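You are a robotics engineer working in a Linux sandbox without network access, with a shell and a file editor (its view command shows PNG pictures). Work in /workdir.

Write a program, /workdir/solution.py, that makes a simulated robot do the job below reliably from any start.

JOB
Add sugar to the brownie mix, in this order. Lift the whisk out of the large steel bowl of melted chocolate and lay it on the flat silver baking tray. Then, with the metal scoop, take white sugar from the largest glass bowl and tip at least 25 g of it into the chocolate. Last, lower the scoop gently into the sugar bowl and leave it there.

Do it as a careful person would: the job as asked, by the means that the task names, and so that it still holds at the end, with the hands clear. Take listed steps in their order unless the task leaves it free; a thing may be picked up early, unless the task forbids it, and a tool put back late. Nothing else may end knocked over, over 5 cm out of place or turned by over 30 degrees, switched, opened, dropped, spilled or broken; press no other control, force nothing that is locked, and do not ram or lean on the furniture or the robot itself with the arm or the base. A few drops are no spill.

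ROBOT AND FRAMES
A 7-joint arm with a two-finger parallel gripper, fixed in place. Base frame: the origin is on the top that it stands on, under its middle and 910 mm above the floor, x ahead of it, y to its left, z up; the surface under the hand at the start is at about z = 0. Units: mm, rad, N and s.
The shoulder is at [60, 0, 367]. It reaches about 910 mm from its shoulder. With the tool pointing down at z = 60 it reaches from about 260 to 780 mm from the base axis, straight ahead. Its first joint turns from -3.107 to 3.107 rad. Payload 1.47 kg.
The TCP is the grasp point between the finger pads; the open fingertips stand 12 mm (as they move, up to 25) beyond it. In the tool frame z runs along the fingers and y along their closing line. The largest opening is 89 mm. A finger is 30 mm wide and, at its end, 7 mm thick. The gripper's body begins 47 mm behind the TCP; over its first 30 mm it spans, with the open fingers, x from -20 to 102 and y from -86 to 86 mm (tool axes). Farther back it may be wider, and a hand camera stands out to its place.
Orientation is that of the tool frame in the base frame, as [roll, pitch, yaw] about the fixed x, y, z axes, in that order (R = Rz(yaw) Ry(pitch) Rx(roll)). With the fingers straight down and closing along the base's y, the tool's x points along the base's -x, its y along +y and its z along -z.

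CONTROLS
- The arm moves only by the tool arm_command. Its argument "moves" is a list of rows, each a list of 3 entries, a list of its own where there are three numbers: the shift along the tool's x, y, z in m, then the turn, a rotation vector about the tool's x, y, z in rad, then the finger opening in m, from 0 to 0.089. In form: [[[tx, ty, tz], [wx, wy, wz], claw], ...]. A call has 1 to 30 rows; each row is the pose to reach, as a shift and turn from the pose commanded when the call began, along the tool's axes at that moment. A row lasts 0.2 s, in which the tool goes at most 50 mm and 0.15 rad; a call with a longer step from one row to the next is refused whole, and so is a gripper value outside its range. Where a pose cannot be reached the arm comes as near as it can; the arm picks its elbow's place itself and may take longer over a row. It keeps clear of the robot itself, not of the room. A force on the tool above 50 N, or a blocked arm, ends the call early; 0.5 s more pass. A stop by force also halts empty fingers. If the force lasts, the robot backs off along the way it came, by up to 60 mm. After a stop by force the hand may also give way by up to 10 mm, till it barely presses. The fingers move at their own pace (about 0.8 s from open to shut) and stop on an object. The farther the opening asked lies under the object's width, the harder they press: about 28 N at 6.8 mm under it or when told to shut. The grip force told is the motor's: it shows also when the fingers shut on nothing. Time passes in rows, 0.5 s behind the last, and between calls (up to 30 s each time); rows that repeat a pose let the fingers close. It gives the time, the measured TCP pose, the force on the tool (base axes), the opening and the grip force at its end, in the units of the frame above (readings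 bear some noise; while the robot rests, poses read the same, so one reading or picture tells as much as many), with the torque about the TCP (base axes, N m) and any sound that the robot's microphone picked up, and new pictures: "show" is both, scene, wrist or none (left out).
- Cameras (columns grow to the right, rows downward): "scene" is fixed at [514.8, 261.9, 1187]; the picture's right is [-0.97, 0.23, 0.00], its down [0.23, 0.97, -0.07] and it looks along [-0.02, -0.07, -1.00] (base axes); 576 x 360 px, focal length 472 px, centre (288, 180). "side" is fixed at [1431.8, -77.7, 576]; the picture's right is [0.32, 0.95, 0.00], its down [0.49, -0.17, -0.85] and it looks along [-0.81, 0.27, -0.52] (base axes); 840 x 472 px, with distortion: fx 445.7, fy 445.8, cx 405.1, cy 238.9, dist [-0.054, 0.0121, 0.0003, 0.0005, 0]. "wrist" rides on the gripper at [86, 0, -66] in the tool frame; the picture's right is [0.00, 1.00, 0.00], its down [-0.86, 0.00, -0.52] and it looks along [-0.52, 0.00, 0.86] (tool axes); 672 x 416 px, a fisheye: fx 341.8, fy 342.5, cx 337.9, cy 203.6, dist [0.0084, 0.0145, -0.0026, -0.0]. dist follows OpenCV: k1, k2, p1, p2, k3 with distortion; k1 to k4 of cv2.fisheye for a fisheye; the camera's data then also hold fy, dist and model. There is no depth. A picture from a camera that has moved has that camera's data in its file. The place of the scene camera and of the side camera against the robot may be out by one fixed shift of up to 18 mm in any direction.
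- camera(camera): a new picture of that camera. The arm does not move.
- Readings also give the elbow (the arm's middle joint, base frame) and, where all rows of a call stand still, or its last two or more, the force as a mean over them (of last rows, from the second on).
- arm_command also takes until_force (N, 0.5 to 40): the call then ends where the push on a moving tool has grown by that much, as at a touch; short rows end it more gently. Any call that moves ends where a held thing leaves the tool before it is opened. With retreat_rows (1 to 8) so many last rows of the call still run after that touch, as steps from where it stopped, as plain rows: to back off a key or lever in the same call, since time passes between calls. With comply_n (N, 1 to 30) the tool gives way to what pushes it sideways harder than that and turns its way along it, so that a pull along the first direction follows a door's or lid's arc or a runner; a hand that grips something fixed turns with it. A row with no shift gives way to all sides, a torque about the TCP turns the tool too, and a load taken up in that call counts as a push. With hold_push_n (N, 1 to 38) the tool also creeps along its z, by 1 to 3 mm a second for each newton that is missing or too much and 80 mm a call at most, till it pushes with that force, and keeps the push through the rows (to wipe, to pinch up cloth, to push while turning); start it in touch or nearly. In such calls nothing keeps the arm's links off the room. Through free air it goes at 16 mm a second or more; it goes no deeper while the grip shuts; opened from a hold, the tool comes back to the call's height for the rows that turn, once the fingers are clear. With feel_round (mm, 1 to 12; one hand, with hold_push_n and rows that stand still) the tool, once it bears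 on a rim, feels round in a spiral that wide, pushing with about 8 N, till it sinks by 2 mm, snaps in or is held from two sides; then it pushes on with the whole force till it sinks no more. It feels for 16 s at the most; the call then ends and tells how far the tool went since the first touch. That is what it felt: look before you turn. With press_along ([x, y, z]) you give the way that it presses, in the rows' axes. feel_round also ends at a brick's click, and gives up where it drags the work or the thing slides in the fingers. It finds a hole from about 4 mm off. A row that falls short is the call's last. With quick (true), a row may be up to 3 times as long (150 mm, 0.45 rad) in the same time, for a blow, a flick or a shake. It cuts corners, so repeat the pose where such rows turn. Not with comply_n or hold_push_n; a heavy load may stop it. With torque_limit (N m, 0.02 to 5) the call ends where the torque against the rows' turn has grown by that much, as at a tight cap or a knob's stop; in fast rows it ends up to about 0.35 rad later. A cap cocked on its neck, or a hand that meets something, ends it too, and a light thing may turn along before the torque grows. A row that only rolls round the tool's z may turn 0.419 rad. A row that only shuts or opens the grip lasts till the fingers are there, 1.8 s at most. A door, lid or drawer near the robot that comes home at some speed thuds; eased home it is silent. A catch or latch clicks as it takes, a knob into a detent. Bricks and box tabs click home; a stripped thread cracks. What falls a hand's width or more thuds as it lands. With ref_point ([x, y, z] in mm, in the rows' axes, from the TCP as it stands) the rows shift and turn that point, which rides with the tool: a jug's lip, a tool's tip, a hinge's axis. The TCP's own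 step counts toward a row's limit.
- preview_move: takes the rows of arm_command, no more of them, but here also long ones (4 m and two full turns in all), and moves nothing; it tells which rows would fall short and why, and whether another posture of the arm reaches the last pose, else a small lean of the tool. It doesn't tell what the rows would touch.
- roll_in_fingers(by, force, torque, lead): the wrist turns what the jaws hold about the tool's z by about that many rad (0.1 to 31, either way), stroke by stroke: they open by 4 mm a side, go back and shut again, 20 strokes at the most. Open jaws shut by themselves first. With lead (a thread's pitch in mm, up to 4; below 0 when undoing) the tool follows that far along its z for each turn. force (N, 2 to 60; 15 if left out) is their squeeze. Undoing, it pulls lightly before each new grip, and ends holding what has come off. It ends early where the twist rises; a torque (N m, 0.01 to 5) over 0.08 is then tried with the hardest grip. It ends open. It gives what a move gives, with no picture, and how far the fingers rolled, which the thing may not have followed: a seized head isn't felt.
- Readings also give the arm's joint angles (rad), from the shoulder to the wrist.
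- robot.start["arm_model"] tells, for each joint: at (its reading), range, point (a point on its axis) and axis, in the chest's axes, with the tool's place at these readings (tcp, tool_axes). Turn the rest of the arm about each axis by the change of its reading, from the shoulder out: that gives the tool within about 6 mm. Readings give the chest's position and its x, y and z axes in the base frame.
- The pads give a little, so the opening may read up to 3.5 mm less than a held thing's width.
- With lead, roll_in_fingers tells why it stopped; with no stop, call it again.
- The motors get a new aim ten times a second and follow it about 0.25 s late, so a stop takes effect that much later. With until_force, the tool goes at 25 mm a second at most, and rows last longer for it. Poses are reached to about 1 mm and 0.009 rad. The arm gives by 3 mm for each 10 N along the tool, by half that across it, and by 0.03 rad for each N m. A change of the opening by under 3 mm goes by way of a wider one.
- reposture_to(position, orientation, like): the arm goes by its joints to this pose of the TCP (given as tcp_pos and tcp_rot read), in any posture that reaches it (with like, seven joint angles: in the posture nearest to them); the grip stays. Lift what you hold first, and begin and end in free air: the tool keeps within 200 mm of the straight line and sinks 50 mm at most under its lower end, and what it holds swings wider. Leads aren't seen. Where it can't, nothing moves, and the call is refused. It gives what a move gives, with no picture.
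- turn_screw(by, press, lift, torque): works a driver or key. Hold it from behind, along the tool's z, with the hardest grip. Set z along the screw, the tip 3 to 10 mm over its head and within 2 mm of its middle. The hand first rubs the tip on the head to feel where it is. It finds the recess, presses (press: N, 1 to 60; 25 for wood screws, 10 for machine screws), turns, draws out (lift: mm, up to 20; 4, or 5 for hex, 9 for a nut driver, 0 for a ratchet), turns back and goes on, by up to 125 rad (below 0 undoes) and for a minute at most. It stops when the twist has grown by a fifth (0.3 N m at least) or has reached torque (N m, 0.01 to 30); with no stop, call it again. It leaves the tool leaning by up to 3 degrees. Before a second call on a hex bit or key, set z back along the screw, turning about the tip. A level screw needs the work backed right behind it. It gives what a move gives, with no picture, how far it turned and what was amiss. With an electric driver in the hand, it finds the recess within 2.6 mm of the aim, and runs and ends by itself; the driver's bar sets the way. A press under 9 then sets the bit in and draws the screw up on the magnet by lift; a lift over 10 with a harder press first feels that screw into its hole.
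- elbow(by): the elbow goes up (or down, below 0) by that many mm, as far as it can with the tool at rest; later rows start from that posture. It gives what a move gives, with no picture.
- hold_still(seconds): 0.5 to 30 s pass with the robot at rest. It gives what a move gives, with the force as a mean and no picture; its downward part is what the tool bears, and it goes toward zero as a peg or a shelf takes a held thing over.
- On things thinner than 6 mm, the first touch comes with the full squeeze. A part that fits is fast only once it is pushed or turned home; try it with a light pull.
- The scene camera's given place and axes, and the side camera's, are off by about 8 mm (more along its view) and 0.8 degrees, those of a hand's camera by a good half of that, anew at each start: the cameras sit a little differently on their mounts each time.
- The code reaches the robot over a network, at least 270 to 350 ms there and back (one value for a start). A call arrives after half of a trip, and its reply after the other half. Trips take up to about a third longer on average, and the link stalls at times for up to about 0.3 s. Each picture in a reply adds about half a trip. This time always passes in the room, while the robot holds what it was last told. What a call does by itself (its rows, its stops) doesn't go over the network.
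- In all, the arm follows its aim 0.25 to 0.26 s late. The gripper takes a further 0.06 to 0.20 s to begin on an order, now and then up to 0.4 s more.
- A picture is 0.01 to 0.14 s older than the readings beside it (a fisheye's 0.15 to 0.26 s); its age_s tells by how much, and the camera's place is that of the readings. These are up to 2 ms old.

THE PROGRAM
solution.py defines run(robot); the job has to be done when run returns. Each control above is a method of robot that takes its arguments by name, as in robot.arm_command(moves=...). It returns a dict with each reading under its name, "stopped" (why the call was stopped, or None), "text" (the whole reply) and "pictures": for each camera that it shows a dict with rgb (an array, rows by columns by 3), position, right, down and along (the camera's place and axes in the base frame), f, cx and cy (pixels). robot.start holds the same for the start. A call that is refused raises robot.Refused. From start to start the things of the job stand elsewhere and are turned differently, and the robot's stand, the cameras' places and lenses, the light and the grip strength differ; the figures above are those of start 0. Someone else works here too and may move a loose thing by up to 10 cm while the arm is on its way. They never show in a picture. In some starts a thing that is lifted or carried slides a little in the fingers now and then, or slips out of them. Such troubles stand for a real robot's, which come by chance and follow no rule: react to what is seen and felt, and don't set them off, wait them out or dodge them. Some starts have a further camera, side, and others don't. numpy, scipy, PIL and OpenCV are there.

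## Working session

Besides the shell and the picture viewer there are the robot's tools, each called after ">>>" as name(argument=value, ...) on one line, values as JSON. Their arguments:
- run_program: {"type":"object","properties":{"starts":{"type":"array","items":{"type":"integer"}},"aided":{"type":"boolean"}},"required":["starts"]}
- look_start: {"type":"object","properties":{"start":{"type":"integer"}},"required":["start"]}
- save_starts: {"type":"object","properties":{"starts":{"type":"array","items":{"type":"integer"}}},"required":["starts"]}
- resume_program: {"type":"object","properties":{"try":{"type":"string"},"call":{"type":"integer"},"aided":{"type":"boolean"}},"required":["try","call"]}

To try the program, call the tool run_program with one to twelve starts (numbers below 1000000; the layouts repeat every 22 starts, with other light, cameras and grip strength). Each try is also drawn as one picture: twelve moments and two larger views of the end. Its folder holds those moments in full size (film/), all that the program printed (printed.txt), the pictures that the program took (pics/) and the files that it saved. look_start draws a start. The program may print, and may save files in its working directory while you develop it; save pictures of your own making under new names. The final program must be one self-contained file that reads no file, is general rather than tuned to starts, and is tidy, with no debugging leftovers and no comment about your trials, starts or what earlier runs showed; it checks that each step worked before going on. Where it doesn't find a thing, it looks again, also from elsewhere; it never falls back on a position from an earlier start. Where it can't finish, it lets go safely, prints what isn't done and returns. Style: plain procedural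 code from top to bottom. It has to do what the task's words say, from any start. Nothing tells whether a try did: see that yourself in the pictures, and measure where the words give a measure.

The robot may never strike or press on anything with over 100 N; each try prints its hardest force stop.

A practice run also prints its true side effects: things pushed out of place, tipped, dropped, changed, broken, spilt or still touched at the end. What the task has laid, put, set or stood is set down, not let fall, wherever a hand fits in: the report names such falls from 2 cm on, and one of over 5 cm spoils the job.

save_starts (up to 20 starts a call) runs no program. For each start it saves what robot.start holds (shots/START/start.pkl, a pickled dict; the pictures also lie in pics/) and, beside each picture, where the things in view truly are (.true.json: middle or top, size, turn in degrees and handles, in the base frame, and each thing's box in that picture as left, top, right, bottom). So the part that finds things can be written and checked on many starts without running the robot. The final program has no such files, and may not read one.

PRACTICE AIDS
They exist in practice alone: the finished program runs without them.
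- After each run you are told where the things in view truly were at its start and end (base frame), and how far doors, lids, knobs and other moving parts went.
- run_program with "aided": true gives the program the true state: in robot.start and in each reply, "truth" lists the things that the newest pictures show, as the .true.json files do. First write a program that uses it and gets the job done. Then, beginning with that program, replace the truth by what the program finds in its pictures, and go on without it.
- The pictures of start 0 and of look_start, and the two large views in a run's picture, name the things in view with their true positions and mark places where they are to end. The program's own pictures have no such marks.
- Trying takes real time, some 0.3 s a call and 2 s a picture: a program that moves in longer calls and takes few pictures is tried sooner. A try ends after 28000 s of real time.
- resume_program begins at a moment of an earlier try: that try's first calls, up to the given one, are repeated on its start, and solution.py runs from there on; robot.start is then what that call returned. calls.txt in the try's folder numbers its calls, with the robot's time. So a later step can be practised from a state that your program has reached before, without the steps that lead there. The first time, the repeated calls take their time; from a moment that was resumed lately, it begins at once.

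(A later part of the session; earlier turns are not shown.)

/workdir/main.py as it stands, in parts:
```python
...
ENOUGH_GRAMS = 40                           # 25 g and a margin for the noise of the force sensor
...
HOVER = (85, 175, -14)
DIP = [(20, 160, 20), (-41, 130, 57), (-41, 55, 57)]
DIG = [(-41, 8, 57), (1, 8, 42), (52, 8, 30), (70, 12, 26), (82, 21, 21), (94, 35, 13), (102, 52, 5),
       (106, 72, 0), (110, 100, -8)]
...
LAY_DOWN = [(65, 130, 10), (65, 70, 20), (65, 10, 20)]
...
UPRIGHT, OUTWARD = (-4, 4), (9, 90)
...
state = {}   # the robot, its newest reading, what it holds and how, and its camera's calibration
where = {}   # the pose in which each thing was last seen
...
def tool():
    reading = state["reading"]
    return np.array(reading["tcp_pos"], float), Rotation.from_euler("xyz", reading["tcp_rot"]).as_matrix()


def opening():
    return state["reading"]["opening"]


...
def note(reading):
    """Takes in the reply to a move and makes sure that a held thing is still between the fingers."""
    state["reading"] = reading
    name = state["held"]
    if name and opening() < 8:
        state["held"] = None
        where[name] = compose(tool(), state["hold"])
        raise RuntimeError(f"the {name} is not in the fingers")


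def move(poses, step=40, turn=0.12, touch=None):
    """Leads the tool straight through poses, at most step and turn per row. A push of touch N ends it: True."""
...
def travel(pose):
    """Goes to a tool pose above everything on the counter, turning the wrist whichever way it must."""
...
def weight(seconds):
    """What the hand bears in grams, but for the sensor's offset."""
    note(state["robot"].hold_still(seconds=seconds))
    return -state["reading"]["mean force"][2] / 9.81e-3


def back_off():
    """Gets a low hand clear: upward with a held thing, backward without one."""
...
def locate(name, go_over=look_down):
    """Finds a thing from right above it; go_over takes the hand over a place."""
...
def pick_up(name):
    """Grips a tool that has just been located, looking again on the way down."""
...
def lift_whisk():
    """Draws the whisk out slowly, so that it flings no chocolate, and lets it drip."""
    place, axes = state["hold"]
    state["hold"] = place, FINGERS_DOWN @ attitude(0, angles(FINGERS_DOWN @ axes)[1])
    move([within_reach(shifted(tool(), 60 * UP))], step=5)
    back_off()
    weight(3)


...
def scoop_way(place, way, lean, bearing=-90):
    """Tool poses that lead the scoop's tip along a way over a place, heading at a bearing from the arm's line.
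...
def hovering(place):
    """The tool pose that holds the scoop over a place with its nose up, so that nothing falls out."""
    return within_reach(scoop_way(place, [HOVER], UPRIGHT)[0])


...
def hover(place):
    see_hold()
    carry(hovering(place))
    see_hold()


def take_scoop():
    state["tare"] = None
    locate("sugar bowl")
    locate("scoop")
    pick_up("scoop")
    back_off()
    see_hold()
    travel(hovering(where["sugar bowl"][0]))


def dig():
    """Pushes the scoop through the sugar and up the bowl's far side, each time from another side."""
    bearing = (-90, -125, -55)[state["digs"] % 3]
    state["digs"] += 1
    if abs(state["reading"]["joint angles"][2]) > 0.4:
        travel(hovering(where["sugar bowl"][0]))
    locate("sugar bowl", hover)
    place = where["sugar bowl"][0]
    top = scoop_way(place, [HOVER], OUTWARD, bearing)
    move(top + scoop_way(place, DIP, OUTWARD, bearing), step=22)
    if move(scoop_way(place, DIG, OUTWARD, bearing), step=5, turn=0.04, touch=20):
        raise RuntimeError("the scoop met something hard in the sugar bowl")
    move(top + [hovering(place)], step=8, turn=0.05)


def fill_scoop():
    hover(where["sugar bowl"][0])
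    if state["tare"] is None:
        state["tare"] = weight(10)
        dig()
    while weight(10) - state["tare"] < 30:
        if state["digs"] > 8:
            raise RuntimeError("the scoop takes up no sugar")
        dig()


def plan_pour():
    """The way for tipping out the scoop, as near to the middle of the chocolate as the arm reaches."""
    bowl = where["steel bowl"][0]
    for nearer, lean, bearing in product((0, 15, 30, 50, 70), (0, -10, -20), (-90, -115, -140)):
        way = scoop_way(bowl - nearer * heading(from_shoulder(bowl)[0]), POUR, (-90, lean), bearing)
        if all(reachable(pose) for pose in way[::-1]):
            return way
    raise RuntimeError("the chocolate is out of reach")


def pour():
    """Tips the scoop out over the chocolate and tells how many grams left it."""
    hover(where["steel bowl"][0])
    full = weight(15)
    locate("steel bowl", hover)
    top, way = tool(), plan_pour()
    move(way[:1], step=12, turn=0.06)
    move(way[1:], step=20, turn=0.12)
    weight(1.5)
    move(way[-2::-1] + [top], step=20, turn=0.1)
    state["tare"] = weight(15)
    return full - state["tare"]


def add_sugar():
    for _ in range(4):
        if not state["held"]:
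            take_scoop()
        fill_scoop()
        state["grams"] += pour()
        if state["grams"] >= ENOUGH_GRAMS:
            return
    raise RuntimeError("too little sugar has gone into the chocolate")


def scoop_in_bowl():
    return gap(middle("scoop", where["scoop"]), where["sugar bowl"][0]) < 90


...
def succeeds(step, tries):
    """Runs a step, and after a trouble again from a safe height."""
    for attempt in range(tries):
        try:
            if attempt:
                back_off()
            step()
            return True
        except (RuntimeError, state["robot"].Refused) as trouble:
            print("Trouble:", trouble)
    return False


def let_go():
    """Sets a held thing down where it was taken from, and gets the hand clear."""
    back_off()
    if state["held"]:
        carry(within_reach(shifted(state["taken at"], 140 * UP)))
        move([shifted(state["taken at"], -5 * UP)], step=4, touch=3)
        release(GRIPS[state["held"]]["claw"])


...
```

>>> run_program(starts=[18,21,22,28,32,34,19,20,23,24,25,26], aided=true)

```text
start 18: the program ran to its end; ended at 238 s after 89 calls; force stops 0; side effects: none; picture: runs/027_start18/film.png
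truly, at the start (base frame, mm): steel balloon whisk middle [729.0, 279.0, 90.0], turned 140.0 degrees; baking sheet top [882.0, 30.0, 4.0], turned 0.0 degrees; flour scoop middle [413.0, 6.0, 21.0], turned -17.0 degrees; large glass bowl of sugar middle [297.0, 315.0, 53.0], turned -104.0 degrees; large steel mixing bowl middle [678.0, 333.0, 53.0], turned 0.0 degrees; sugar bowl top [297.0, 315.0, 5.0], turned -104.0 degrees; stand mixer head middle [-120.0, 616.0, 286.0], turned to -0.0 degrees (shut 0.0, open 50.0); stand mixer beater middle [-120.0, 535.0, 131.0], turned to 0.0 degrees (shut 0.0, open 180.0); mixer bowl middle [-102.0, 535.0, 116.0], turned 0.0 degrees; stand mixer speed dial middle [-47.0, 690.0, 288.0], turned to 0.0 degrees (shut 0.0, open 120.0); glass bowl of flour middle [212.0, 620.0, 43.0], turned 0.0 degrees; kitchen scale tare button middle [-95.0, 194.0, 19.0], slid to -0.0 (shut 0.0, open 2.0); kitchen scale middle [-150.0, 280.0, 9.0], turned 0.0 degrees
truly, at the end (base frame, mm): steel balloon whisk middle [878.0, 27.0, 29.0], turned 25.0 degrees; baking sheet top [882.0, 30.0, 4.0], turned 0.0 degrees; flour scoop middle [270.0, 343.0, 78.0], turned 143.0 degrees; large glass bowl of sugar middle [297.0, 315.0, 53.0], turned -104.0 degrees; large steel mixing bowl middle [678.0, 333.0, 53.0], turned 0.0 degrees; sugar bowl top [297.0, 315.0, 5.0], turned -104.0 degrees; glass bowl of flour middle [212.0, 620.0, 43.0], turned 0.0 degrees; small glass bowl of cocoa middle [407.0, 635.0, 28.0], turned 0.0 degrees
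truly, parts that move: stand mixer head turns from 0 (shut) to 50 (open) degrees: -0 at the start, -0 to -0 on the way, -0 at the end; stand mixer beater turns from 0 (shut) to 180 (open) degrees: 0 at the start, 0 to 0 on the way, 0 at the end; stand mixer speed dial turns from 0 (shut) to 120 (open) degrees: 0 at the start, 0 to 0 on the way, 0 at the end; kitchen scale tare button slides from 0 (shut) to 2 (open) mm: -0 at the start, -0 to -0 on the way, -0 at the end; right bench cupboard door turns from 0 (shut) to 108 (open) degrees: 0 at the start, 0 to 0 on the way, 0 at the end; left bench cupboard door turns from 0 (shut) to 108 (open) degrees: 0 at the start, 0 to 0 on the way, 0 at the end; top left bench unit drawer slides from 0 (shut) to 475 (open) mm: 0 at the start, 0 to 0 on the way, 0 at the end
t=237 r=1143 HIGH op25.3 hold[0. 0. 8.][-0. 10. 10.] release z32 F[-0. -0.  0.] op18.0 hold[0. 0. 5.][-0.  0. -4.] W115 W162 hold[ 1. -8.] W160 W108 hold[ 1. -8.] release z100 F[ 1.  1. -1.]
Done: about 52 g of sugar went into the chocolate.

start 21: the program ran to its end; ended at 224 s after 87 calls; force stops 0; side effects: none; picture: runs/027_start21/film.png
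truly, at the start (base frame, mm): steel balloon whisk middle [670.0, 279.0, 90.0], turned 140.0 degrees; baking sheet top [824.0, 30.0, 4.0], turned 0.0 degrees; flour scoop middle [357.0, -63.0, 21.0], turned -161.0 degrees; large glass bowl of sugar middle [265.0, 275.0, 53.0], turned 29.0 degrees; large steel mixing bowl middle [619.0, 333.0, 53.0], turned 0.0 degrees; sugar bowl top [265.0, 275.0, 5.0], turned 29.0 degrees
truly, at the end (base frame, mm): steel balloon whisk middle [828.0, 30.0, 29.0], turned 25.0 degrees; baking sheet top [824.0, 30.0, 4.0], turned 0.0 degrees; flour scoop middle [240.0, 299.0, 78.0], turned 143.0 degrees; large glass bowl of sugar middle [265.0, 275.0, 53.0], turned 29.0 degrees; large steel mixing bowl middle [619.0, 333.0, 53.0], turned 0.0 degrees; sugar bowl top [265.0, 275.0, 5.0], turned 29.0 degrees; glass bowl of flour middle [154.0, 620.0, 43.0], turned 0.0 degrees; small glass bowl of cocoa middle [349.0, 635.0, 28.0], turned 0.0 degrees; stand mixer beater middle [-120.0, 535.0, 131.0], turned to 0.0 degrees (shut 0.0, open 180.0); mixer bowl middle [-102.0, 535.0, 116.0], turned 0.0 degrees; kitchen scale middle [-150.0, 280.0, 9.0], turned 0.0 degrees
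truly, parts that move: right bench cupboard door turns from 0 (shut) to 108 (open) degrees: 0 at the start, 0 to 0 on the way, 0 at the end; top left bench unit drawer slides from 0 (shut) to 475 (open) mm: 0 at the start, 0 to 0 on the way, 0 at the end; stand mixer beater turns from 0 (shut) to 180 (open) degrees: 0 at the start, 0 to 0 on the way, 0 at the end; stand mixer head turns from 0 (shut) to 50 (open) degrees: -0 at the start, -0 to -0 on the way, -0 at the end; stand mixer speed dial turns from 0 (shut) to 120 (open) degrees: 0 at the start, 0 to 0 on the way, 0 at the end; kitchen scale tare button slides from 0 (shut) to 2 (open) mm: -0 at the start, -0 to -0 on the way, -0 at the end
t=224 r=1133 HIGH op24.7 hold[-0. -0.  8.][ 0. 10.  0.] release z31 F[0. 0. 0.] op17.6 hold[-0.  0.  4.][-0.  0. -3.] W109 W186 hold[ 3. -2.] W181 W100 hold[11.  2.] release z100 F[-0. -0.  0.]
Done: about 82 g of sugar went into the chocolate.

start 22: the program ran to its end; ended at 246 s after 100 calls; force stops 0; side effects: none; picture: runs/027_start22/film.png
truly, at the start (base frame, mm): steel balloon whisk middle [733.0, 229.0, 90.0], turned 140.0 degrees; baking sheet top [886.0, -20.0, 4.0], turned 0.0 degrees; flour scoop middle [381.0, -51.0, 21.0], turned 174.0 degrees; large glass bowl of sugar middle [278.0, 157.0, 53.0], turned 95.0 degrees; large steel mixing bowl middle [682.0, 283.0, 53.0], turned 0.0 degrees; sugar bowl top [278.0, 157.0, 5.0], turned 95.0 degrees
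truly, at the end (base frame, mm): steel balloon whisk middle [879.0, -24.0, 29.0], turned 25.0 degrees; baking sheet top [886.0, -20.0, 4.0], turned 0.0 degrees; flour scoop middle [258.0, 190.0, 79.0], turned 126.0 degrees; large glass bowl of sugar middle [278.0, 157.0, 53.0], turned 95.0 degrees; large steel mixing bowl middle [682.0, 283.0, 53.0], turned 0.0 degrees; sugar bowl top [278.0, 157.0, 5.0], turned 95.0 degrees; glass bowl of flour middle [216.0, 570.0, 43.0], turned 0.0 degrees; top left bench unit drawer middle [35.0, 67.0, -131.0], slid to 0.0 (shut 0.0, open 475.0)
truly, parts that move: right bench cupboard door turns from 0 (shut) to 108 (open) degrees: 0 at the start, 0 to 0 on the way, 0 at the end; top left bench unit drawer slides from 0 (shut) to 475 (open) mm: 0 at the start, 0 to 0 on the way, 0 at the end; left bench cupboard door turns from 0 (shut) to 108 (open) degrees: 0 at the start, 0 to 0 on the way, 0 at the end; stand mixer beater turns from 0 (shut) to 180 (open) degrees: 0 at the start, 0 to 0 on the way, 0 at the end; second left bench unit drawer slides from 0 (shut) to 475 (open) mm: 0 at the start, 0 to 0 on the way, 0 at the end
Trouble: the scoop is no longer where it was
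t=246 r=1148 HIGH op25.2 hold[ 0. -0.  8.][-0. 10. 10.] release z31 F[-0.  0.  1.] op17.8 hold[-0. -0.  4.][ 0.  0. -7.] W108 W156 hold[ 1. -5.] W158 W108 hold[ 2. -2.] q[ 18.  -6. -13.  29.  -5.   5.  19.] q[ 22.  -4. -18.  29.  -5.   2.  19.] release z100 F[-0.  1. -0.] q[ 17.  -6. -13.  29.  -6.   5.  19.]
Done: about 50 g of sugar went into the chocolate.

start 28: the program ran to its end; ended at 262 s after 105 calls; force stops 0; side effects: none; picture: runs/027_start28/film.png
truly, at the start (base frame, mm): steel balloon whisk middle [696.0, 302.0, 90.0], turned 140.0 degrees; baking sheet top [850.0, 53.0, 4.0], turned 0.0 degrees; flour scoop middle [449.0, 62.0, 21.0], turned 27.0 degrees; large glass bowl of sugar middle [292.0, 325.0, 53.0], turned 8.0 degrees; large steel mixing bowl middle [645.0, 356.0, 53.0], turned 0.0 degrees; sugar bowl top [292.0, 325.0, 5.0], turned 8.0 degrees; glass bowl of flour middle [180.0, 643.0, 43.0], turned 0.0 degrees; stand mixer speed dial middle [-47.0, 690.0, 288.0], turned to 0.0 degrees (shut 0.0, open 120.0); stand mixer head middle [-120.0, 616.0, 286.0], turned to -0.0 degrees (shut 0.0, open 50.0); stand mixer plug middle [65.0, 788.0, 180.0], turned 0.0 degrees; small glass bowl of cocoa middle [375.0, 658.0, 28.0], turned 0.0 degrees; mixer bowl middle [-102.0, 535.0, 116.0], turned 0.0 degrees
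truly, at the end (base frame, mm): steel balloon whisk middle [852.0, 40.0, 28.0], turned 24.0 degrees; baking sheet top [850.0, 53.0, 4.0], turned 0.0 degrees; flour scoop middle [264.0, 349.0, 77.0], turned 145.0 degrees; large glass bowl of sugar middle [292.0, 325.0, 53.0], turned 8.0 degrees; large steel mixing bowl middle [645.0, 356.0, 53.0], turned 0.0 degrees; sugar bowl top [292.0, 325.0, 5.0], turned 8.0 degrees; glass bowl of flour middle [180.0, 643.0, 43.0], turned 0.0 degrees; small glass bowl of cocoa middle [375.0, 658.0, 28.0], turned 0.0 degrees; stand mixer beater middle [-120.0, 535.0, 131.0], turned to 0.0 degrees (shut 0.0, open 180.0); mixer bowl middle [-102.0, 535.0, 116.0], turned 0.0 degrees; stand mixer speed dial middle [-47.0, 690.0, 288.0], turned to 0.0 degrees (shut 0.0, open 120.0); stand mixer head middle [-120.0, 616.0, 286.0], turned to -0.0 degrees (shut 0.0, open 50.0); kitchen scale tare button middle [-95.0, 194.0, 19.0], slid to -0.0 (shut 0.0, open 2.0); stand mixer plug middle [65.0, 788.0, 180.0], turned 0.0 degrees; kitchen scale middle [-150.0, 280.0, 9.0], turned 0.0 degrees
truly, parts that move: stand mixer speed dial turns from 0 (shut) to 120 (open) degrees: 0 at the start, 0 to 0 on the way, 0 at the end; stand mixer head turns from 0 (shut) to 50 (open) degrees: -0 at the start, -0 to -0 on the way, -0 at the end; right bench cupboard door turns from 0 (shut) to 108 (open) degrees: 0 at the start, 0 to 0 on the way, 0 at the end; top left bench unit drawer slides from 0 (shut) to 475 (open) mm: 0 at the start, 0 to 0 on the way, 0 at the end; kitchen scale tare button slides from 0 (shut) to 2 (open) mm: -0 at the start, -0 to -0 on the way, -0 at the end; stand mixer beater turns from 0 (shut) to 180 (open) degrees: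 0 at the start, 0 to 0 on the way, 0 at the end
Trouble: the scoop is not in the fingers
t=261 r=1121 HIGH op25.0 hold[-0. -0.  8.][-0. 10.  6.] release z31 F[ 1. -1.  1.] op18.0 hold[-0.  0.  4.][-0.  0. -8.] op17.9 hold[-0.  0.  4.][-0.  0.  9.] W120 W168 hold[2. 2.] W168 W106 hold[2. 5.] release z104 F[0. 0. 1.]
Done: about 62 g of sugar went into the chocolate.

start 32: the program ran to its end; ended at 295 s after 126 calls; force stops 0; side effects: none; picture: runs/027_start32/film.png
truly, at the start (base frame, mm): steel balloon whisk middle [696.0, 248.0, 90.0], turned 140.0 degrees; baking sheet top [850.0, -1.0, 4.0], turned 0.0 degrees; flour scoop middle [403.0, 70.0, 21.0], turned -177.0 degrees; large glass bowl of sugar middle [288.0, 269.0, 53.0], turned 90.0 degrees; large steel mixing bowl middle [645.0, 302.0, 53.0], turned 0.0 degrees; sugar bowl top [288.0, 269.0, 5.0], turned 90.0 degrees; small glass bowl of cocoa middle [375.0, 604.0, 28.0], turned 0.0 degrees; glass bowl of flour middle [180.0, 589.0, 43.0], turned 0.0 degrees; egg middle [560.0, 631.0, 39.0], turned -1.0 degrees
truly, at the end (base frame, mm): steel balloon whisk middle [844.0, -5.0, 29.0], turned 26.0 degrees; baking sheet top [850.0, -1.0, 4.0], turned 0.0 degrees; flour scoop middle [262.0, 294.0, 78.0], turned 140.0 degrees; large glass bowl of sugar middle [288.0, 269.0, 53.0], turned 90.0 degrees; large steel mixing bowl middle [645.0, 302.0, 53.0], turned 0.0 degrees; sugar bowl top [288.0, 269.0, 5.0], turned 90.0 degrees; glass bowl of flour middle [180.0, 589.0, 43.0], turned 0.0 degrees; small glass bowl of cocoa middle [375.0, 604.0, 28.0], turned 0.0 degrees
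truly, parts that move: right bench cupboard door turns from 0 (shut) to 108 (open) degrees: 0 at the start, 0 to 0 on the way, 0 at the end; top left bench unit drawer slides from 0 (shut) to 475 (open) mm: 0 at the start, 0 to 0 on the way, 0 at the end; stand mixer beater turns from 0 (shut) to 180 (open) degrees: 0 at the start, 0 to 0 on the way, 0 at the end; stand mixer head turns from 0 (shut) to 50 (open) degrees: -0 at the start, -0 to -0 on the way, -0 at the end; stand mixer speed dial turns from 0 (shut) to 120 (open) degrees: 0 at the start, 0 to 0 on the way, 0 at the end
Trouble: the scoop is not in the fingers
Trouble: the scoop is not in the fingers
Trouble: the arm fell short (stopped in row 1: the held thing left the tool; the commanded pose is now the measured one)
t=294 r=1491 HIGH op24.9 hold[-0. -0.  8.][ 0. 10.  0.] release z32 F[ 0. -0.  0.] op18.0 hold[ 0. -0.  4.][ 0.  0. -5.] op17.9 hold[-0.  0.  4.][0. 0. 3.] op18.1 hold[ 0. -0.  4.][ 0.  0. -7.] W111 W167 hold[ 1. -8.] W170 W105 hold[-0. -3.] release z100 F[-0.  1. -1.]
Done: about 65 g of sugar went into the chocolate.

start 34: the program ran to its end; ended at 272 s after 108 calls; force stops 0; side effects: none; picture: runs/027_start34/film.png
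truly, at the start (base frame, mm): steel balloon whisk middle [723.0, 279.0, 90.0], turned 140.0 degrees; baking sheet top [876.0, 30.0, 4.0], turned 0.0 degrees; flour scoop middle [476.0, -29.0, 21.0], turned 96.0 degrees; large glass bowl of sugar middle [373.0, 289.0, 53.0], turned 180.0 degrees; large steel mixing bowl middle [672.0, 333.0, 53.0], turned 0.0 degrees; sugar bowl top [373.0, 289.0, 5.0], turned 180.0 degrees
truly, at the end (base frame, mm): steel balloon whisk middle [874.0, 29.0, 28.0], turned 27.0 degrees; baking sheet top [876.0, 30.0, 4.0], turned 0.0 degrees; flour scoop middle [351.0, 314.0, 77.0], turned 133.0 degrees; large glass bowl of sugar middle [373.0, 289.0, 53.0], turned 180.0 degrees; large steel mixing bowl middle [672.0, 333.0, 53.0], turned 0.0 degrees; sugar bowl top [373.0, 289.0, 5.0], turned 180.0 degrees; glass bowl of flour middle [206.0, 620.0, 43.0], turned 0.0 degrees; small glass bowl of cocoa middle [401.0, 635.0, 28.0], turned 0.0 degrees; egg middle [560.0, 631.0, 39.0], turned -1.0 degrees
truly, parts that move: right bench cupboard door turns from 0 (shut) to 108 (open) degrees: 0 at the start, 0 to 0 on the way, 0 at the end; left bench cupboard door turns from 0 (shut) to 108 (open) degrees: 0 at the start, 0 to 0 on the way, 0 at the end; top left bench unit drawer slides from 0 (shut) to 475 (open) mm: 0 at the start, 0 to 0 on the way, 0 at the end
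Trouble: the whisk is not in the fingers
t=271 r=1485 HIGH op25.2 hold[ 0. -0.  8.][ 0. 10. 10.] op25.0 hold[-0. -0.  8.][ 0. 10. 11.] release z31 F[-0.  0. -0.] op18.0 hold[-0.  0.  4.][ 0.  0. -5.] W114 W194 hold[ 2. -2.] W192 W117 hold[2. 0.] release z104 F[ 0. -0. -0.]
Done: about 74 g of sugar went into the chocolate.

start 19: the program ran to its end; ended at 331 s after 115 calls; force stops 0; side effects: none; picture: runs/027_start19/film.png
truly, at the start (base frame, mm): steel balloon whisk middle [704.0, 279.0, 90.0], turned 140.0 degrees; baking sheet top [858.0, 30.0, 4.0], turned 0.0 degrees; flour scoop middle [495.0, 28.0, 21.0], turned 31.0 degrees; large glass bowl of sugar middle [307.0, 304.0, 53.0], turned -67.0 degrees; large steel mixing bowl middle [653.0, 333.0, 53.0], turned 0.0 degrees; sugar bowl top [307.0, 304.0, 5.0], turned -67.0 degrees
truly, at the end (base frame, mm): steel balloon whisk middle [864.0, 28.0, 29.0], turned 25.0 degrees; baking sheet top [858.0, 30.0, 4.0], turned 0.0 degrees; flour scoop middle [281.0, 327.0, 76.0], turned 140.0 degrees; large glass bowl of sugar middle [307.0, 304.0, 53.0], turned -67.0 degrees; large steel mixing bowl middle [653.0, 333.0, 53.0], turned 0.0 degrees; sugar bowl top [307.0, 304.0, 5.0], turned -67.0 degrees; glass bowl of flour middle [188.0, 620.0, 43.0], turned 0.0 degrees; small glass bowl of cocoa middle [383.0, 635.0, 28.0], turned 0.0 degrees; stand mixer beater middle [-70.0, 535.0, 131.0], turned to 0.0 degrees (shut 0.0, open 180.0); mixer bowl middle [-52.0, 535.0, 116.0], turned 0.0 degrees; kitchen scale middle [-100.0, 280.0, 9.0], turned 0.0 degrees
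truly, parts that move: right bench cupboard door turns from 0 (shut) to 108 (open) degrees: 0 at the start, 0 to 0 on the way, 0 at the end; left bench cupboard door turns from 0 (shut) to 108 (open) degrees: 0 at the start, 0 to 0 on the way, 0 at the end; stand mixer beater turns from 0 (shut) to 180 (open) degrees: 0 at the start, 0 to 0 on the way, 0 at the end; stand mixer head turns from 0 (shut) to 50 (open) degrees: -0 at the start, -0 to -0 on the way, -0 at the end; stand mixer speed dial turns from 0 (shut) to 120 (open) degrees: 0 at the start, 0 to 0 on the way, 0 at the end; top left bench unit drawer slides from 0 (shut) to 475 (open) mm: 0 at the start, 0 to 0 on the way, 0 at the end; kitchen scale tare button slides from 0 (shut) to 2 (open) mm: -0 at the start, -0 to -0 on the way, -0 at the end
Trouble: the controller broke the call off; the robot may have moved
Trouble: the arm fell short (out of reach)
t=331 r=2236 LOW op25.2 hold[-0.  0.  8.][ 0. 10. 10.] release z32 F[-0. -1.  0.] op17.9 hold[-0. -0.  4.][-0.  0. -6.] W120 W167 hold[ 1. -6.] W164 hold[ 1. -6.] W106 W153 hold[ 1. -5.] W157 W105 hold[ 1. -5.] release z98 F[-0.  0. -1.]
Done: about 52 g of sugar went into the chocolate.

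start 20: the program ran to its end; ended at 383 s after 136 calls; force stops 0; side effects: spilled 22 ml or g; something was spilt; picture: runs/027_start20/film.png
truly, at the start (base frame, mm): steel balloon whisk middle [696.0, 241.0, 90.0], turned 140.0 degrees; baking sheet top [850.0, -8.0, 4.0], turned 0.0 degrees; flour scoop middle [436.0, -16.0, 21.0], turned -6.0 degrees; large glass bowl of sugar middle [350.0, 192.0, 53.0], turned 0.0 degrees; large steel mixing bowl middle [645.0, 295.0, 53.0], turned 0.0 degrees; sugar bowl top [350.0, 192.0, 5.0], turned 0.0 degrees
truly, at the end (base frame, mm): steel balloon whisk middle [844.0, -13.0, 28.0], turned 25.0 degrees; baking sheet top [850.0, -8.0, 4.0], turned 0.0 degrees; flour scoop middle [329.0, 219.0, 78.0], turned 123.0 degrees; large glass bowl of sugar middle [350.0, 192.0, 53.0], turned 0.0 degrees; large steel mixing bowl middle [645.0, 295.0, 53.0], turned 0.0 degrees; sugar bowl top [350.0, 192.0, 5.0], turned 0.0 degrees; small glass bowl of cocoa middle [375.0, 597.0, 28.0], turned 0.0 degrees; glass bowl of flour middle [180.0, 582.0, 43.0], turned 0.0 degrees
truly, parts that move: right bench cupboard door turns from 0 (shut) to 108 (open) degrees: 0 at the start, 0 to 0 on the way, 0 at the end; left bench cupboard door turns from 0 (shut) to 108 (open) degrees: 0 at the start, 0 to 0 on the way, 0 at the end; top left bench unit drawer slides from 0 (shut) to 475 (open) mm: 0 at the start, 0 to 0 on the way, 0 at the end
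Trouble: the whisk is not in the fingers
Trouble: the arm fell short (stopped in row 1: the held thing left the tool; the commanded pose is now the measured one)
Trouble: the controller broke the call off; the robot may have moved
Trouble: the arm fell short (out of reach)
t=382 r=2421 LOW op24.9 hold[-0. -0.  8.][-0. 10.  0.] op25.3 hold[ 0. -0.  8.][ 0. 10. -0.] release z32 F[ 0.  0. -0.] q[ 18.  -7. -19.  24. -10.   8. -24.] q[ 19.  -8. -20.  23. -11.   8. -23.] q[ 21.  -9. -22.  22. -13.   7. -22.] q[ 20.  -9. -22.  23. -13.   7. -22.] op17.8 hold[0. 0. 4.][ 0. -0. -9.] q[ 13.  -6. -14.  26.  -9.   9. -24.] W104 W165 hold[ 1. -8.] W173 hold[ 2. -8.] W109 W164 hold[ 4. -1.] W168 W115 hold[7. 1.] release z108 F[-1.  1. -0.]
Done: about 53 g of sugar went into the chocolate.

start 23: the program ran to its end; ended at 363 s after 127 calls; force stops 0; side effects: spilled 10 ml or g; something was spilt; picture: runs/027_start23/film.png
truly, at the start (base frame, mm): steel balloon whisk middle [650.0, 279.0, 90.0], turned 140.0 degrees; baking sheet top [804.0, 30.0, 4.0], turned 0.0 degrees; flour scoop middle [471.0, -27.0, 21.0], turned 37.0 degrees; large glass bowl of sugar middle [271.0, 246.0, 53.0], turned -89.0 degrees; large steel mixing bowl middle [599.0, 333.0, 53.0], turned 0.0 degrees; sugar bowl top [271.0, 246.0, 5.0], turned -89.0 degrees
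truly, at the end (base frame, mm): steel balloon whisk middle [814.0, 4.0, 29.0], turned 21.0 degrees; baking sheet top [804.0, 30.0, 4.0], turned 0.0 degrees; flour scoop middle [244.0, 272.0, 78.0], turned 139.0 degrees; large glass bowl of sugar middle [271.0, 246.0, 53.0], turned -89.0 degrees; large steel mixing bowl middle [599.0, 333.0, 53.0], turned 0.0 degrees; sugar bowl top [271.0, 246.0, 5.0], turned -89.0 degrees; glass bowl of flour middle [134.0, 620.0, 43.0], turned 0.0 degrees; small glass bowl of cocoa middle [329.0, 635.0, 28.0], turned 0.0 degrees
truly, parts that move: stand mixer beater turns from 0 (shut) to 180 (open) degrees: 0 at the start, 0 to 0 on the way, 0 at the end; stand mixer head turns from 0 (shut) to 50 (open) degrees: -0 at the start, -0 to -0 on the way, -0 at the end
Trouble: the controller broke the call off; the robot may have moved
Trouble: the arm fell short (out of reach)
t=362 r=2502 LOW op24.8 hold[-0. -0.  8.][ 0. 10. -3.] release z32 F[ 0. -1.  0.] op18.0 hold[ 0. -0.  4.][-0.  0. -7.] W106 W171 hold[ 1. -7.] W180 hold[ 1. -4.] W107 W150 hold[ 1. -5.] W153 W108 hold[ 1. -4.] q[ 22.  -2. -13.  28.   4.   4.  13.] q[ 29.  -3. -20.  28.   2.   3.  14.] release z99 F[ 0. -0. -0.] q[ 21.  -2. -13.  28.   3.   5.  13.]
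Done: about 45 g of sugar went into the chocolate.

start 24: the program ran to its end; ended at 240 s after 87 calls; force stops 0; side effects: something was spilt; picture: runs/027_start24/film.png
truly, at the start (base frame, mm): steel balloon whisk middle [643.0, 279.0, 90.0], turned 140.0 degrees; baking sheet top [797.0, 30.0, 4.0], turned 0.0 degrees; flour scoop middle [432.0, -20.0, 21.0], turned 5.0 degrees; large glass bowl of sugar middle [297.0, 230.0, 53.0], turned 0.0 degrees; large steel mixing bowl middle [592.0, 333.0, 53.0], turned 0.0 degrees; sugar bowl top [297.0, 230.0, 5.0], turned 0.0 degrees
truly, at the end (base frame, mm): steel balloon whisk middle [790.0, 28.0, 29.0], turned 26.0 degrees; baking sheet top [797.0, 30.0, 4.0], turned 0.0 degrees; flour scoop middle [273.0, 260.0, 79.0], turned 134.0 degrees; large glass bowl of sugar middle [297.0, 230.0, 53.0], turned 0.0 degrees; large steel mixing bowl middle [592.0, 333.0, 53.0], turned 0.0 degrees; sugar bowl top [297.0, 230.0, 5.0], turned 0.0 degrees; small glass bowl of cocoa middle [322.0, 635.0, 28.0], turned 0.0 degrees; glass bowl of flour middle [127.0, 620.0, 43.0], turned 0.0 degrees
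truly, parts that move: left bench cupboard door turns from 0 (shut) to 108 (open) degrees: 0 at the start, 0 to 0 on the way, 0 at the end; top left bench unit drawer slides from 0 (shut) to 475 (open) mm: 0 at the start, 0 to 0 on the way, 0 at the end; stand mixer beater turns from 0 (shut) to 180 (open) degrees: 0 at the start, 0 to 0 on the way, 0 at the end
t=239 r=1635 LOW op24.7 hold[-0.  0.  8.][ 0. 10.  0.] release z32 F[-0.  0.  0.] op17.8 hold[0. 0. 4.][-0.  0. -7.] W108 W169 hold[ 1. -9.] W168 W110 hold[ 1. -7.] q[ 22.  -1. -14.  27.   5.   5.  12.] release z100 F[-0.  1. -1.] q[ 20.  -1. -12.  27.   4.   5.  12.]
Done: about 58 g of sugar went into the chocolate.

start 25: the program ran to its end; ended at 382 s after 145 calls; force stops 0; side effects: spilled 9 ml or g; something was spilt; picture: runs/027_start25/film.png
truly, at the start (base frame, mm): steel balloon whisk middle [702.0, 279.0, 90.0], turned 140.0 degrees; baking sheet top [855.0, 30.0, 4.0], turned 0.0 degrees; flour scoop middle [396.0, 7.0, 21.0], turned 159.0 degrees; large glass bowl of sugar middle [355.0, 230.0, 53.0], turned 0.0 degrees; large steel mixing bowl middle [651.0, 333.0, 53.0], turned 0.0 degrees; sugar bowl top [355.0, 230.0, 5.0], turned 0.0 degrees
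truly, at the end (base frame, mm): steel balloon whisk middle [858.0, 32.0, 28.0], turned 26.0 degrees; baking sheet top [855.0, 30.0, 4.0], turned 0.0 degrees; flour scoop middle [338.0, 260.0, 77.0], turned 128.0 degrees; large glass bowl of sugar middle [355.0, 230.0, 53.0], turned 0.0 degrees; large steel mixing bowl middle [651.0, 333.0, 53.0], turned 0.0 degrees; sugar bowl top [355.0, 230.0, 5.0], turned 0.0 degrees; glass bowl of flour middle [185.0, 620.0, 43.0], turned 0.0 degrees; small glass bowl of cocoa middle [380.0, 635.0, 28.0], turned 0.0 degrees
truly, parts that move: right bench cupboard door turns from 0 (shut) to 108 (open) degrees: 0 at the start, 0 to 0 on the way, 0 at the end; top left bench unit drawer slides from 0 (shut) to 475 (open) mm: 0 at the start, 0 to 0 on the way, 0 at the end; left bench cupboard door turns from 0 (shut) to 108 (open) degrees: 0 at the start, 0 to 0 on the way, 0 at the end
Trouble: the whisk is not in the fingers
Trouble: the scoop is no longer where it was
Trouble: the controller broke the call off; the robot may have moved
Trouble: the arm fell short (out of reach)
t=381 r=2483 LOW op25.2 hold[-0. -0.  8.][-0. 10. 10.] op25.0 hold[-0. -0.  8.][ 0. 10. 10.] release z31 F[0. 0. 1.] op17.8 hold[-0. -0.  4.][-0. -0. -3.] W112 W162 hold[ 6. -2.] W169 hold[8. 0.] W114 W162 hold[16.  1.] W158 W113 hold[17. -0.] release z105 F[-0.  0.  1.]
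Done: about 45 g of sugar went into the chocolate.

start 26: the program ran to its end; ended at 233 s after 87 calls; force stops 0; side effects: spilled 7 ml or g; something was spilt; picture: runs/027_start26/film.png
truly, at the start (base frame, mm): steel balloon whisk middle [696.0, 251.0, 90.0], turned 140.0 degrees; baking sheet top [850.0, 2.0, 4.0], turned 0.0 degrees; flour scoop middle [428.0, -21.0, 21.0], turned 0.0 degrees; large glass bowl of sugar middle [288.0, 235.0, 53.0], turned 84.0 degrees; large steel mixing bowl middle [645.0, 305.0, 53.0], turned 0.0 degrees; sugar bowl top [288.0, 235.0, 5.0], turned 84.0 degrees
truly, at the end (base frame, mm): steel balloon whisk middle [858.0, -22.0, 29.0], turned 21.0 degrees; baking sheet top [850.0, 2.0, 4.0], turned 0.0 degrees; flour scoop middle [268.0, 265.0, 78.0], turned 136.0 degrees; large glass bowl of sugar middle [288.0, 235.0, 53.0], turned 84.0 degrees; large steel mixing bowl middle [645.0, 305.0, 53.0], turned 0.0 degrees; sugar bowl top [288.0, 235.0, 5.0], turned 84.0 degrees; glass bowl of flour middle [180.0, 592.0, 43.0], turned 0.0 degrees; small glass bowl of cocoa middle [375.0, 607.0, 28.0], turned 0.0 degrees
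truly, parts that move: right bench cupboard door turns from 0 (shut) to 108 (open) degrees: 0 at the start, 0 to 0 on the way, 0 at the end; left bench cupboard door turns from 0 (shut) to 108 (open) degrees: 0 at the start, 0 to 0 on the way, 0 at the end; top left bench unit drawer slides from 0 (shut) to 475 (open) mm: 0 at the start, 0 to 0 on the way, 0 at the end; stand mixer beater turns from 0 (shut) to 180 (open) degrees: 0 at the start, 0 to 0 on the way, 0 at the end
t=233 r=1635 LOW op24.9 hold[-0. -0.  8.][ 0. 10.  0.] release z32 F[1. 1. 0.] op17.4 hold[-0. -0.  9.][-0.  0.  2.] W109 W174 hold[1. 2.] W173 W107 hold[1. 2.] release z102 F[-1.  0.  0.] q[ 20.  -1. -12.  27.   4.   6.  12.]
Done: about 66 g of sugar went into the chocolate.
```

View /workdir/runs/027_start32/film.png

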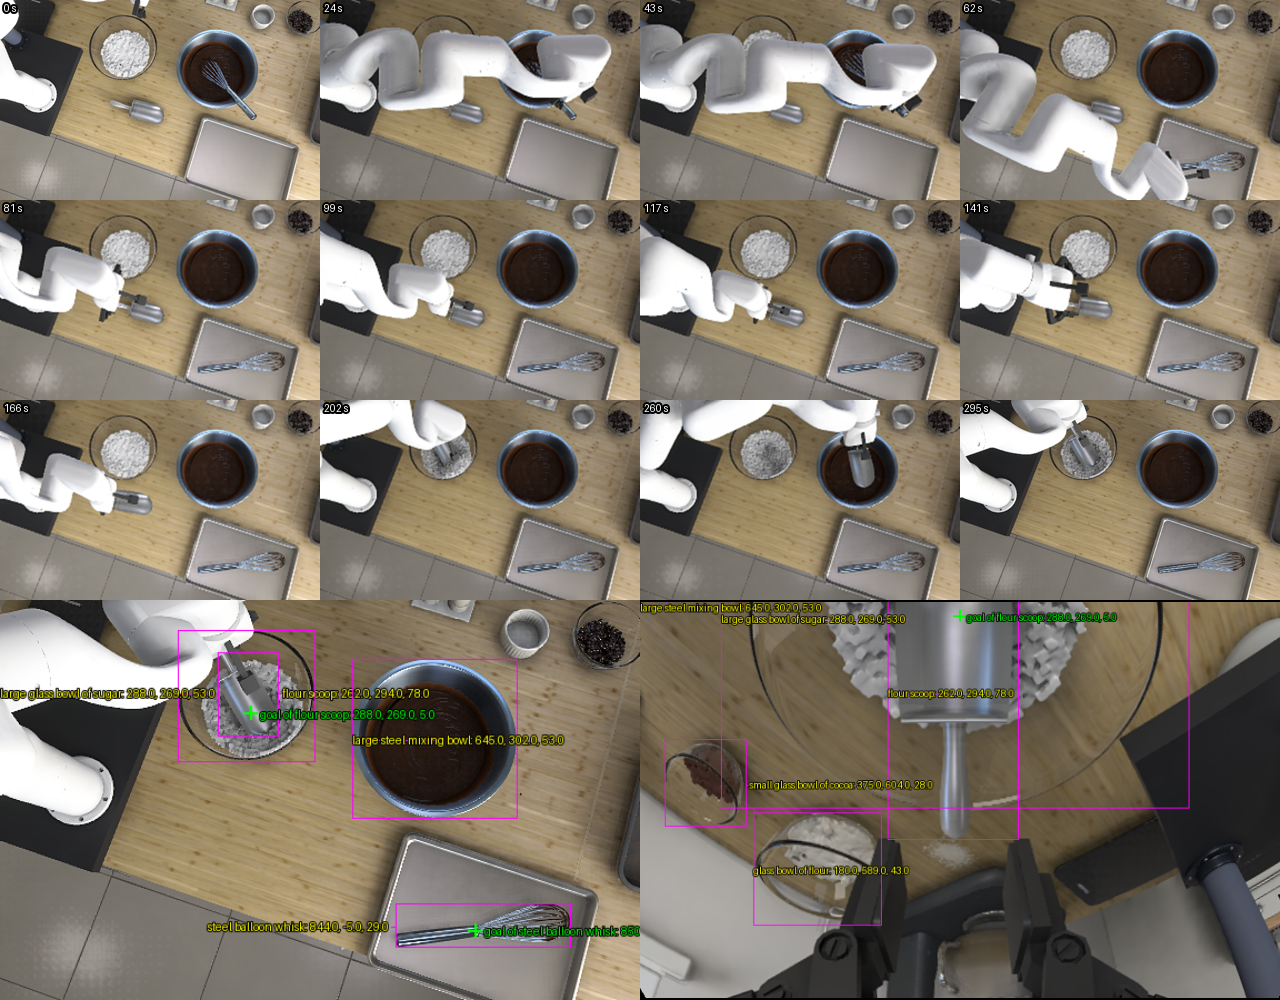

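```bash
cd /workdir; python - <<'E'
s=open('main.py').read()
def rep(a,b,n=1):
    global s
    assert s.count(a)==n,(a,s.count(a))
    s=s.replace(a,b)
rep('''    if name and opening() < 8:
''','''    if name and (opening() < 8 or "left the tool" in (reading["stopped"] or "")):
''')
rep('''    state["tare"] = None
    locate("sugar bowl")''','''    state["tare"] = state["full"] = None
    locate("sugar bowl")''')
a=s.index('def dig():'); b=s.index('def plan_pour')
s=s[:a]+'''def over_sugar():
    """Brings the scoop over the sugar bowl with the elbow up, and tells where the bowl is."""
    if abs(state["reading"]["joint angles"][2]) > 0.4:
        travel(hovering(where["sugar bowl"][0]))
    locate("sugar bowl", hover)
    return where["sugar bowl"][0]


def dig():
    """Pushes the scoop through the sugar and up the bowl's far side, each time from another side."""
    place = over_sugar()
    bearing = (-90, -125, -55)[state["digs"] % 3]
    state["digs"] += 1
    top = scoop_way(place, [HOVER], OUTWARD, bearing)
    move(top + scoop_way(place, DIP, OUTWARD, bearing), step=22)
    if move(scoop_way(place, DIG, OUTWARD, bearing), step=5, turn=0.04, touch=20):
        raise RuntimeError("the scoop met something hard in the sugar bowl")
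    move(top + [hovering(place)], step=8, turn=0.05)


def fill_scoop():
    hover(where["sugar bowl"][0])
    if state["tare"] is None:
        state["tare"] = weight(10)
        dig()
    while weight(10) - state["tare"] < 30:
        if state["digs"] > 8:
            raise RuntimeError("the scoop takes up no sugar")
        dig()
    hover(where["steel bowl"][0])
    state["full"] = weight(15)


'''+s[b:]
a=s.index('def pour():'); b=s.index('def scoop_in_bowl')
s=s[:a]+'''def pour():
    """Tips the scoop out over the chocolate and counts the grams that left it."""
    locate("steel bowl", hover)
    top, way = tool(), plan_pour()
    move(way[:2], step=12, turn=0.06)
    move(way[2:], step=20, turn=0.12)
    weight(1.5)
    move(way[-2::-1] + [top], step=20, turn=0.1)
    state["tare"] = weight(15)
    state["grams"] += state["full"] - state["tare"]
    state["full"] = None


def add_sugar():
    for _ in range(4):
        if not state["held"]:
            take_scoop()
        if state["full"] is None:
            fill_scoop()
        pour()
        if state["grams"] >= ENOUGH_GRAMS:
            return
    raise RuntimeError("too little sugar has gone into the chocolate")


'''+s[b:]
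rep('''    locate("sugar bowl", hover)
    above, low, down = scoop_way(where["sugar bowl"][0], LAY_DOWN, (0, 90))
''','''    hover(where["sugar bowl"][0])
    above, low, down = scoop_way(over_sugar(), LAY_DOWN, OUTWARD)
''')
rep('''    locate("sugar bowl")
    locate("scoop")
    pick_up("scoop")''','''    locate("sugar bowl")
    locate("scoop")
    pick_up("scoop")''')
rep('''            if attempt:
                back_off()
''','''            if attempt:
                weight(0.5)
                back_off()
''')
rep('''    """Sets a held thing down where it was taken from, and gets the hand clear."""
    back_off()
''','''    """Sets a held thing down where it was taken from, and gets the hand clear."""
    weight(0.5)
    back_off()
''')
open('main.py','w').write(s)
E
sed -n '/^def weight/,/^def back_off/p' main.py; python - <<'E'
import cv2,glob,numpy as np
fs=sorted(glob.glob('/workdir/runs/027_start32/film/*')); print(fs[:3],len(fs))
E
```

```text
def weight(seconds):
    """What the hand bears in grams, but for the sensor's offset."""
    note(state["robot"].hold_still(seconds=seconds))
    return -state["reading"]["mean force"][2] / 9.81e-3


def back_off():
['/workdir/runs/027_start32/film/00_0s.png', '/workdir/runs/027_start32/film/01_24s.png', '/workdir/runs/027_start32/film/02_43s.png'] 12
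```

```bash
cd /workdir; python - <<'E'
s=open('main.py').read()
def rep(a,b,n=1):
    global s
    assert s.count(a)==n,(a,s.count(a))
    s=s.replace(a,b)
rep('''    move(way[:2], step=12, turn=0.06)
    move(way[2:], step=20, turn=0.12)
    weight(1.5)
''','''    move(way[:1], step=12, turn=0.06)
    move(way[1:], step=20, turn=0.12)
    rest(1.5)
''')
rep('''def weight(seconds):
    """What the hand bears in grams, but for the sensor's offset."""
    note(state["robot"].hold_still(seconds=seconds))
''','''def rest(seconds):
    note(state["robot"].hold_still(seconds=seconds))


def weight(seconds):
    """What the hand bears in grams, but for the sensor's offset."""
    rest(seconds)
''')
rep('weight(0.5)','rest(0.5)',2)
rep('    weight(3)\n','    rest(3)\n')
open('main.py','w').write(s)
E
cp main.py solution.py; python -c "import solution"; python -m pyflakes main.py 2>/dev/null
```

```text
(no output)
```

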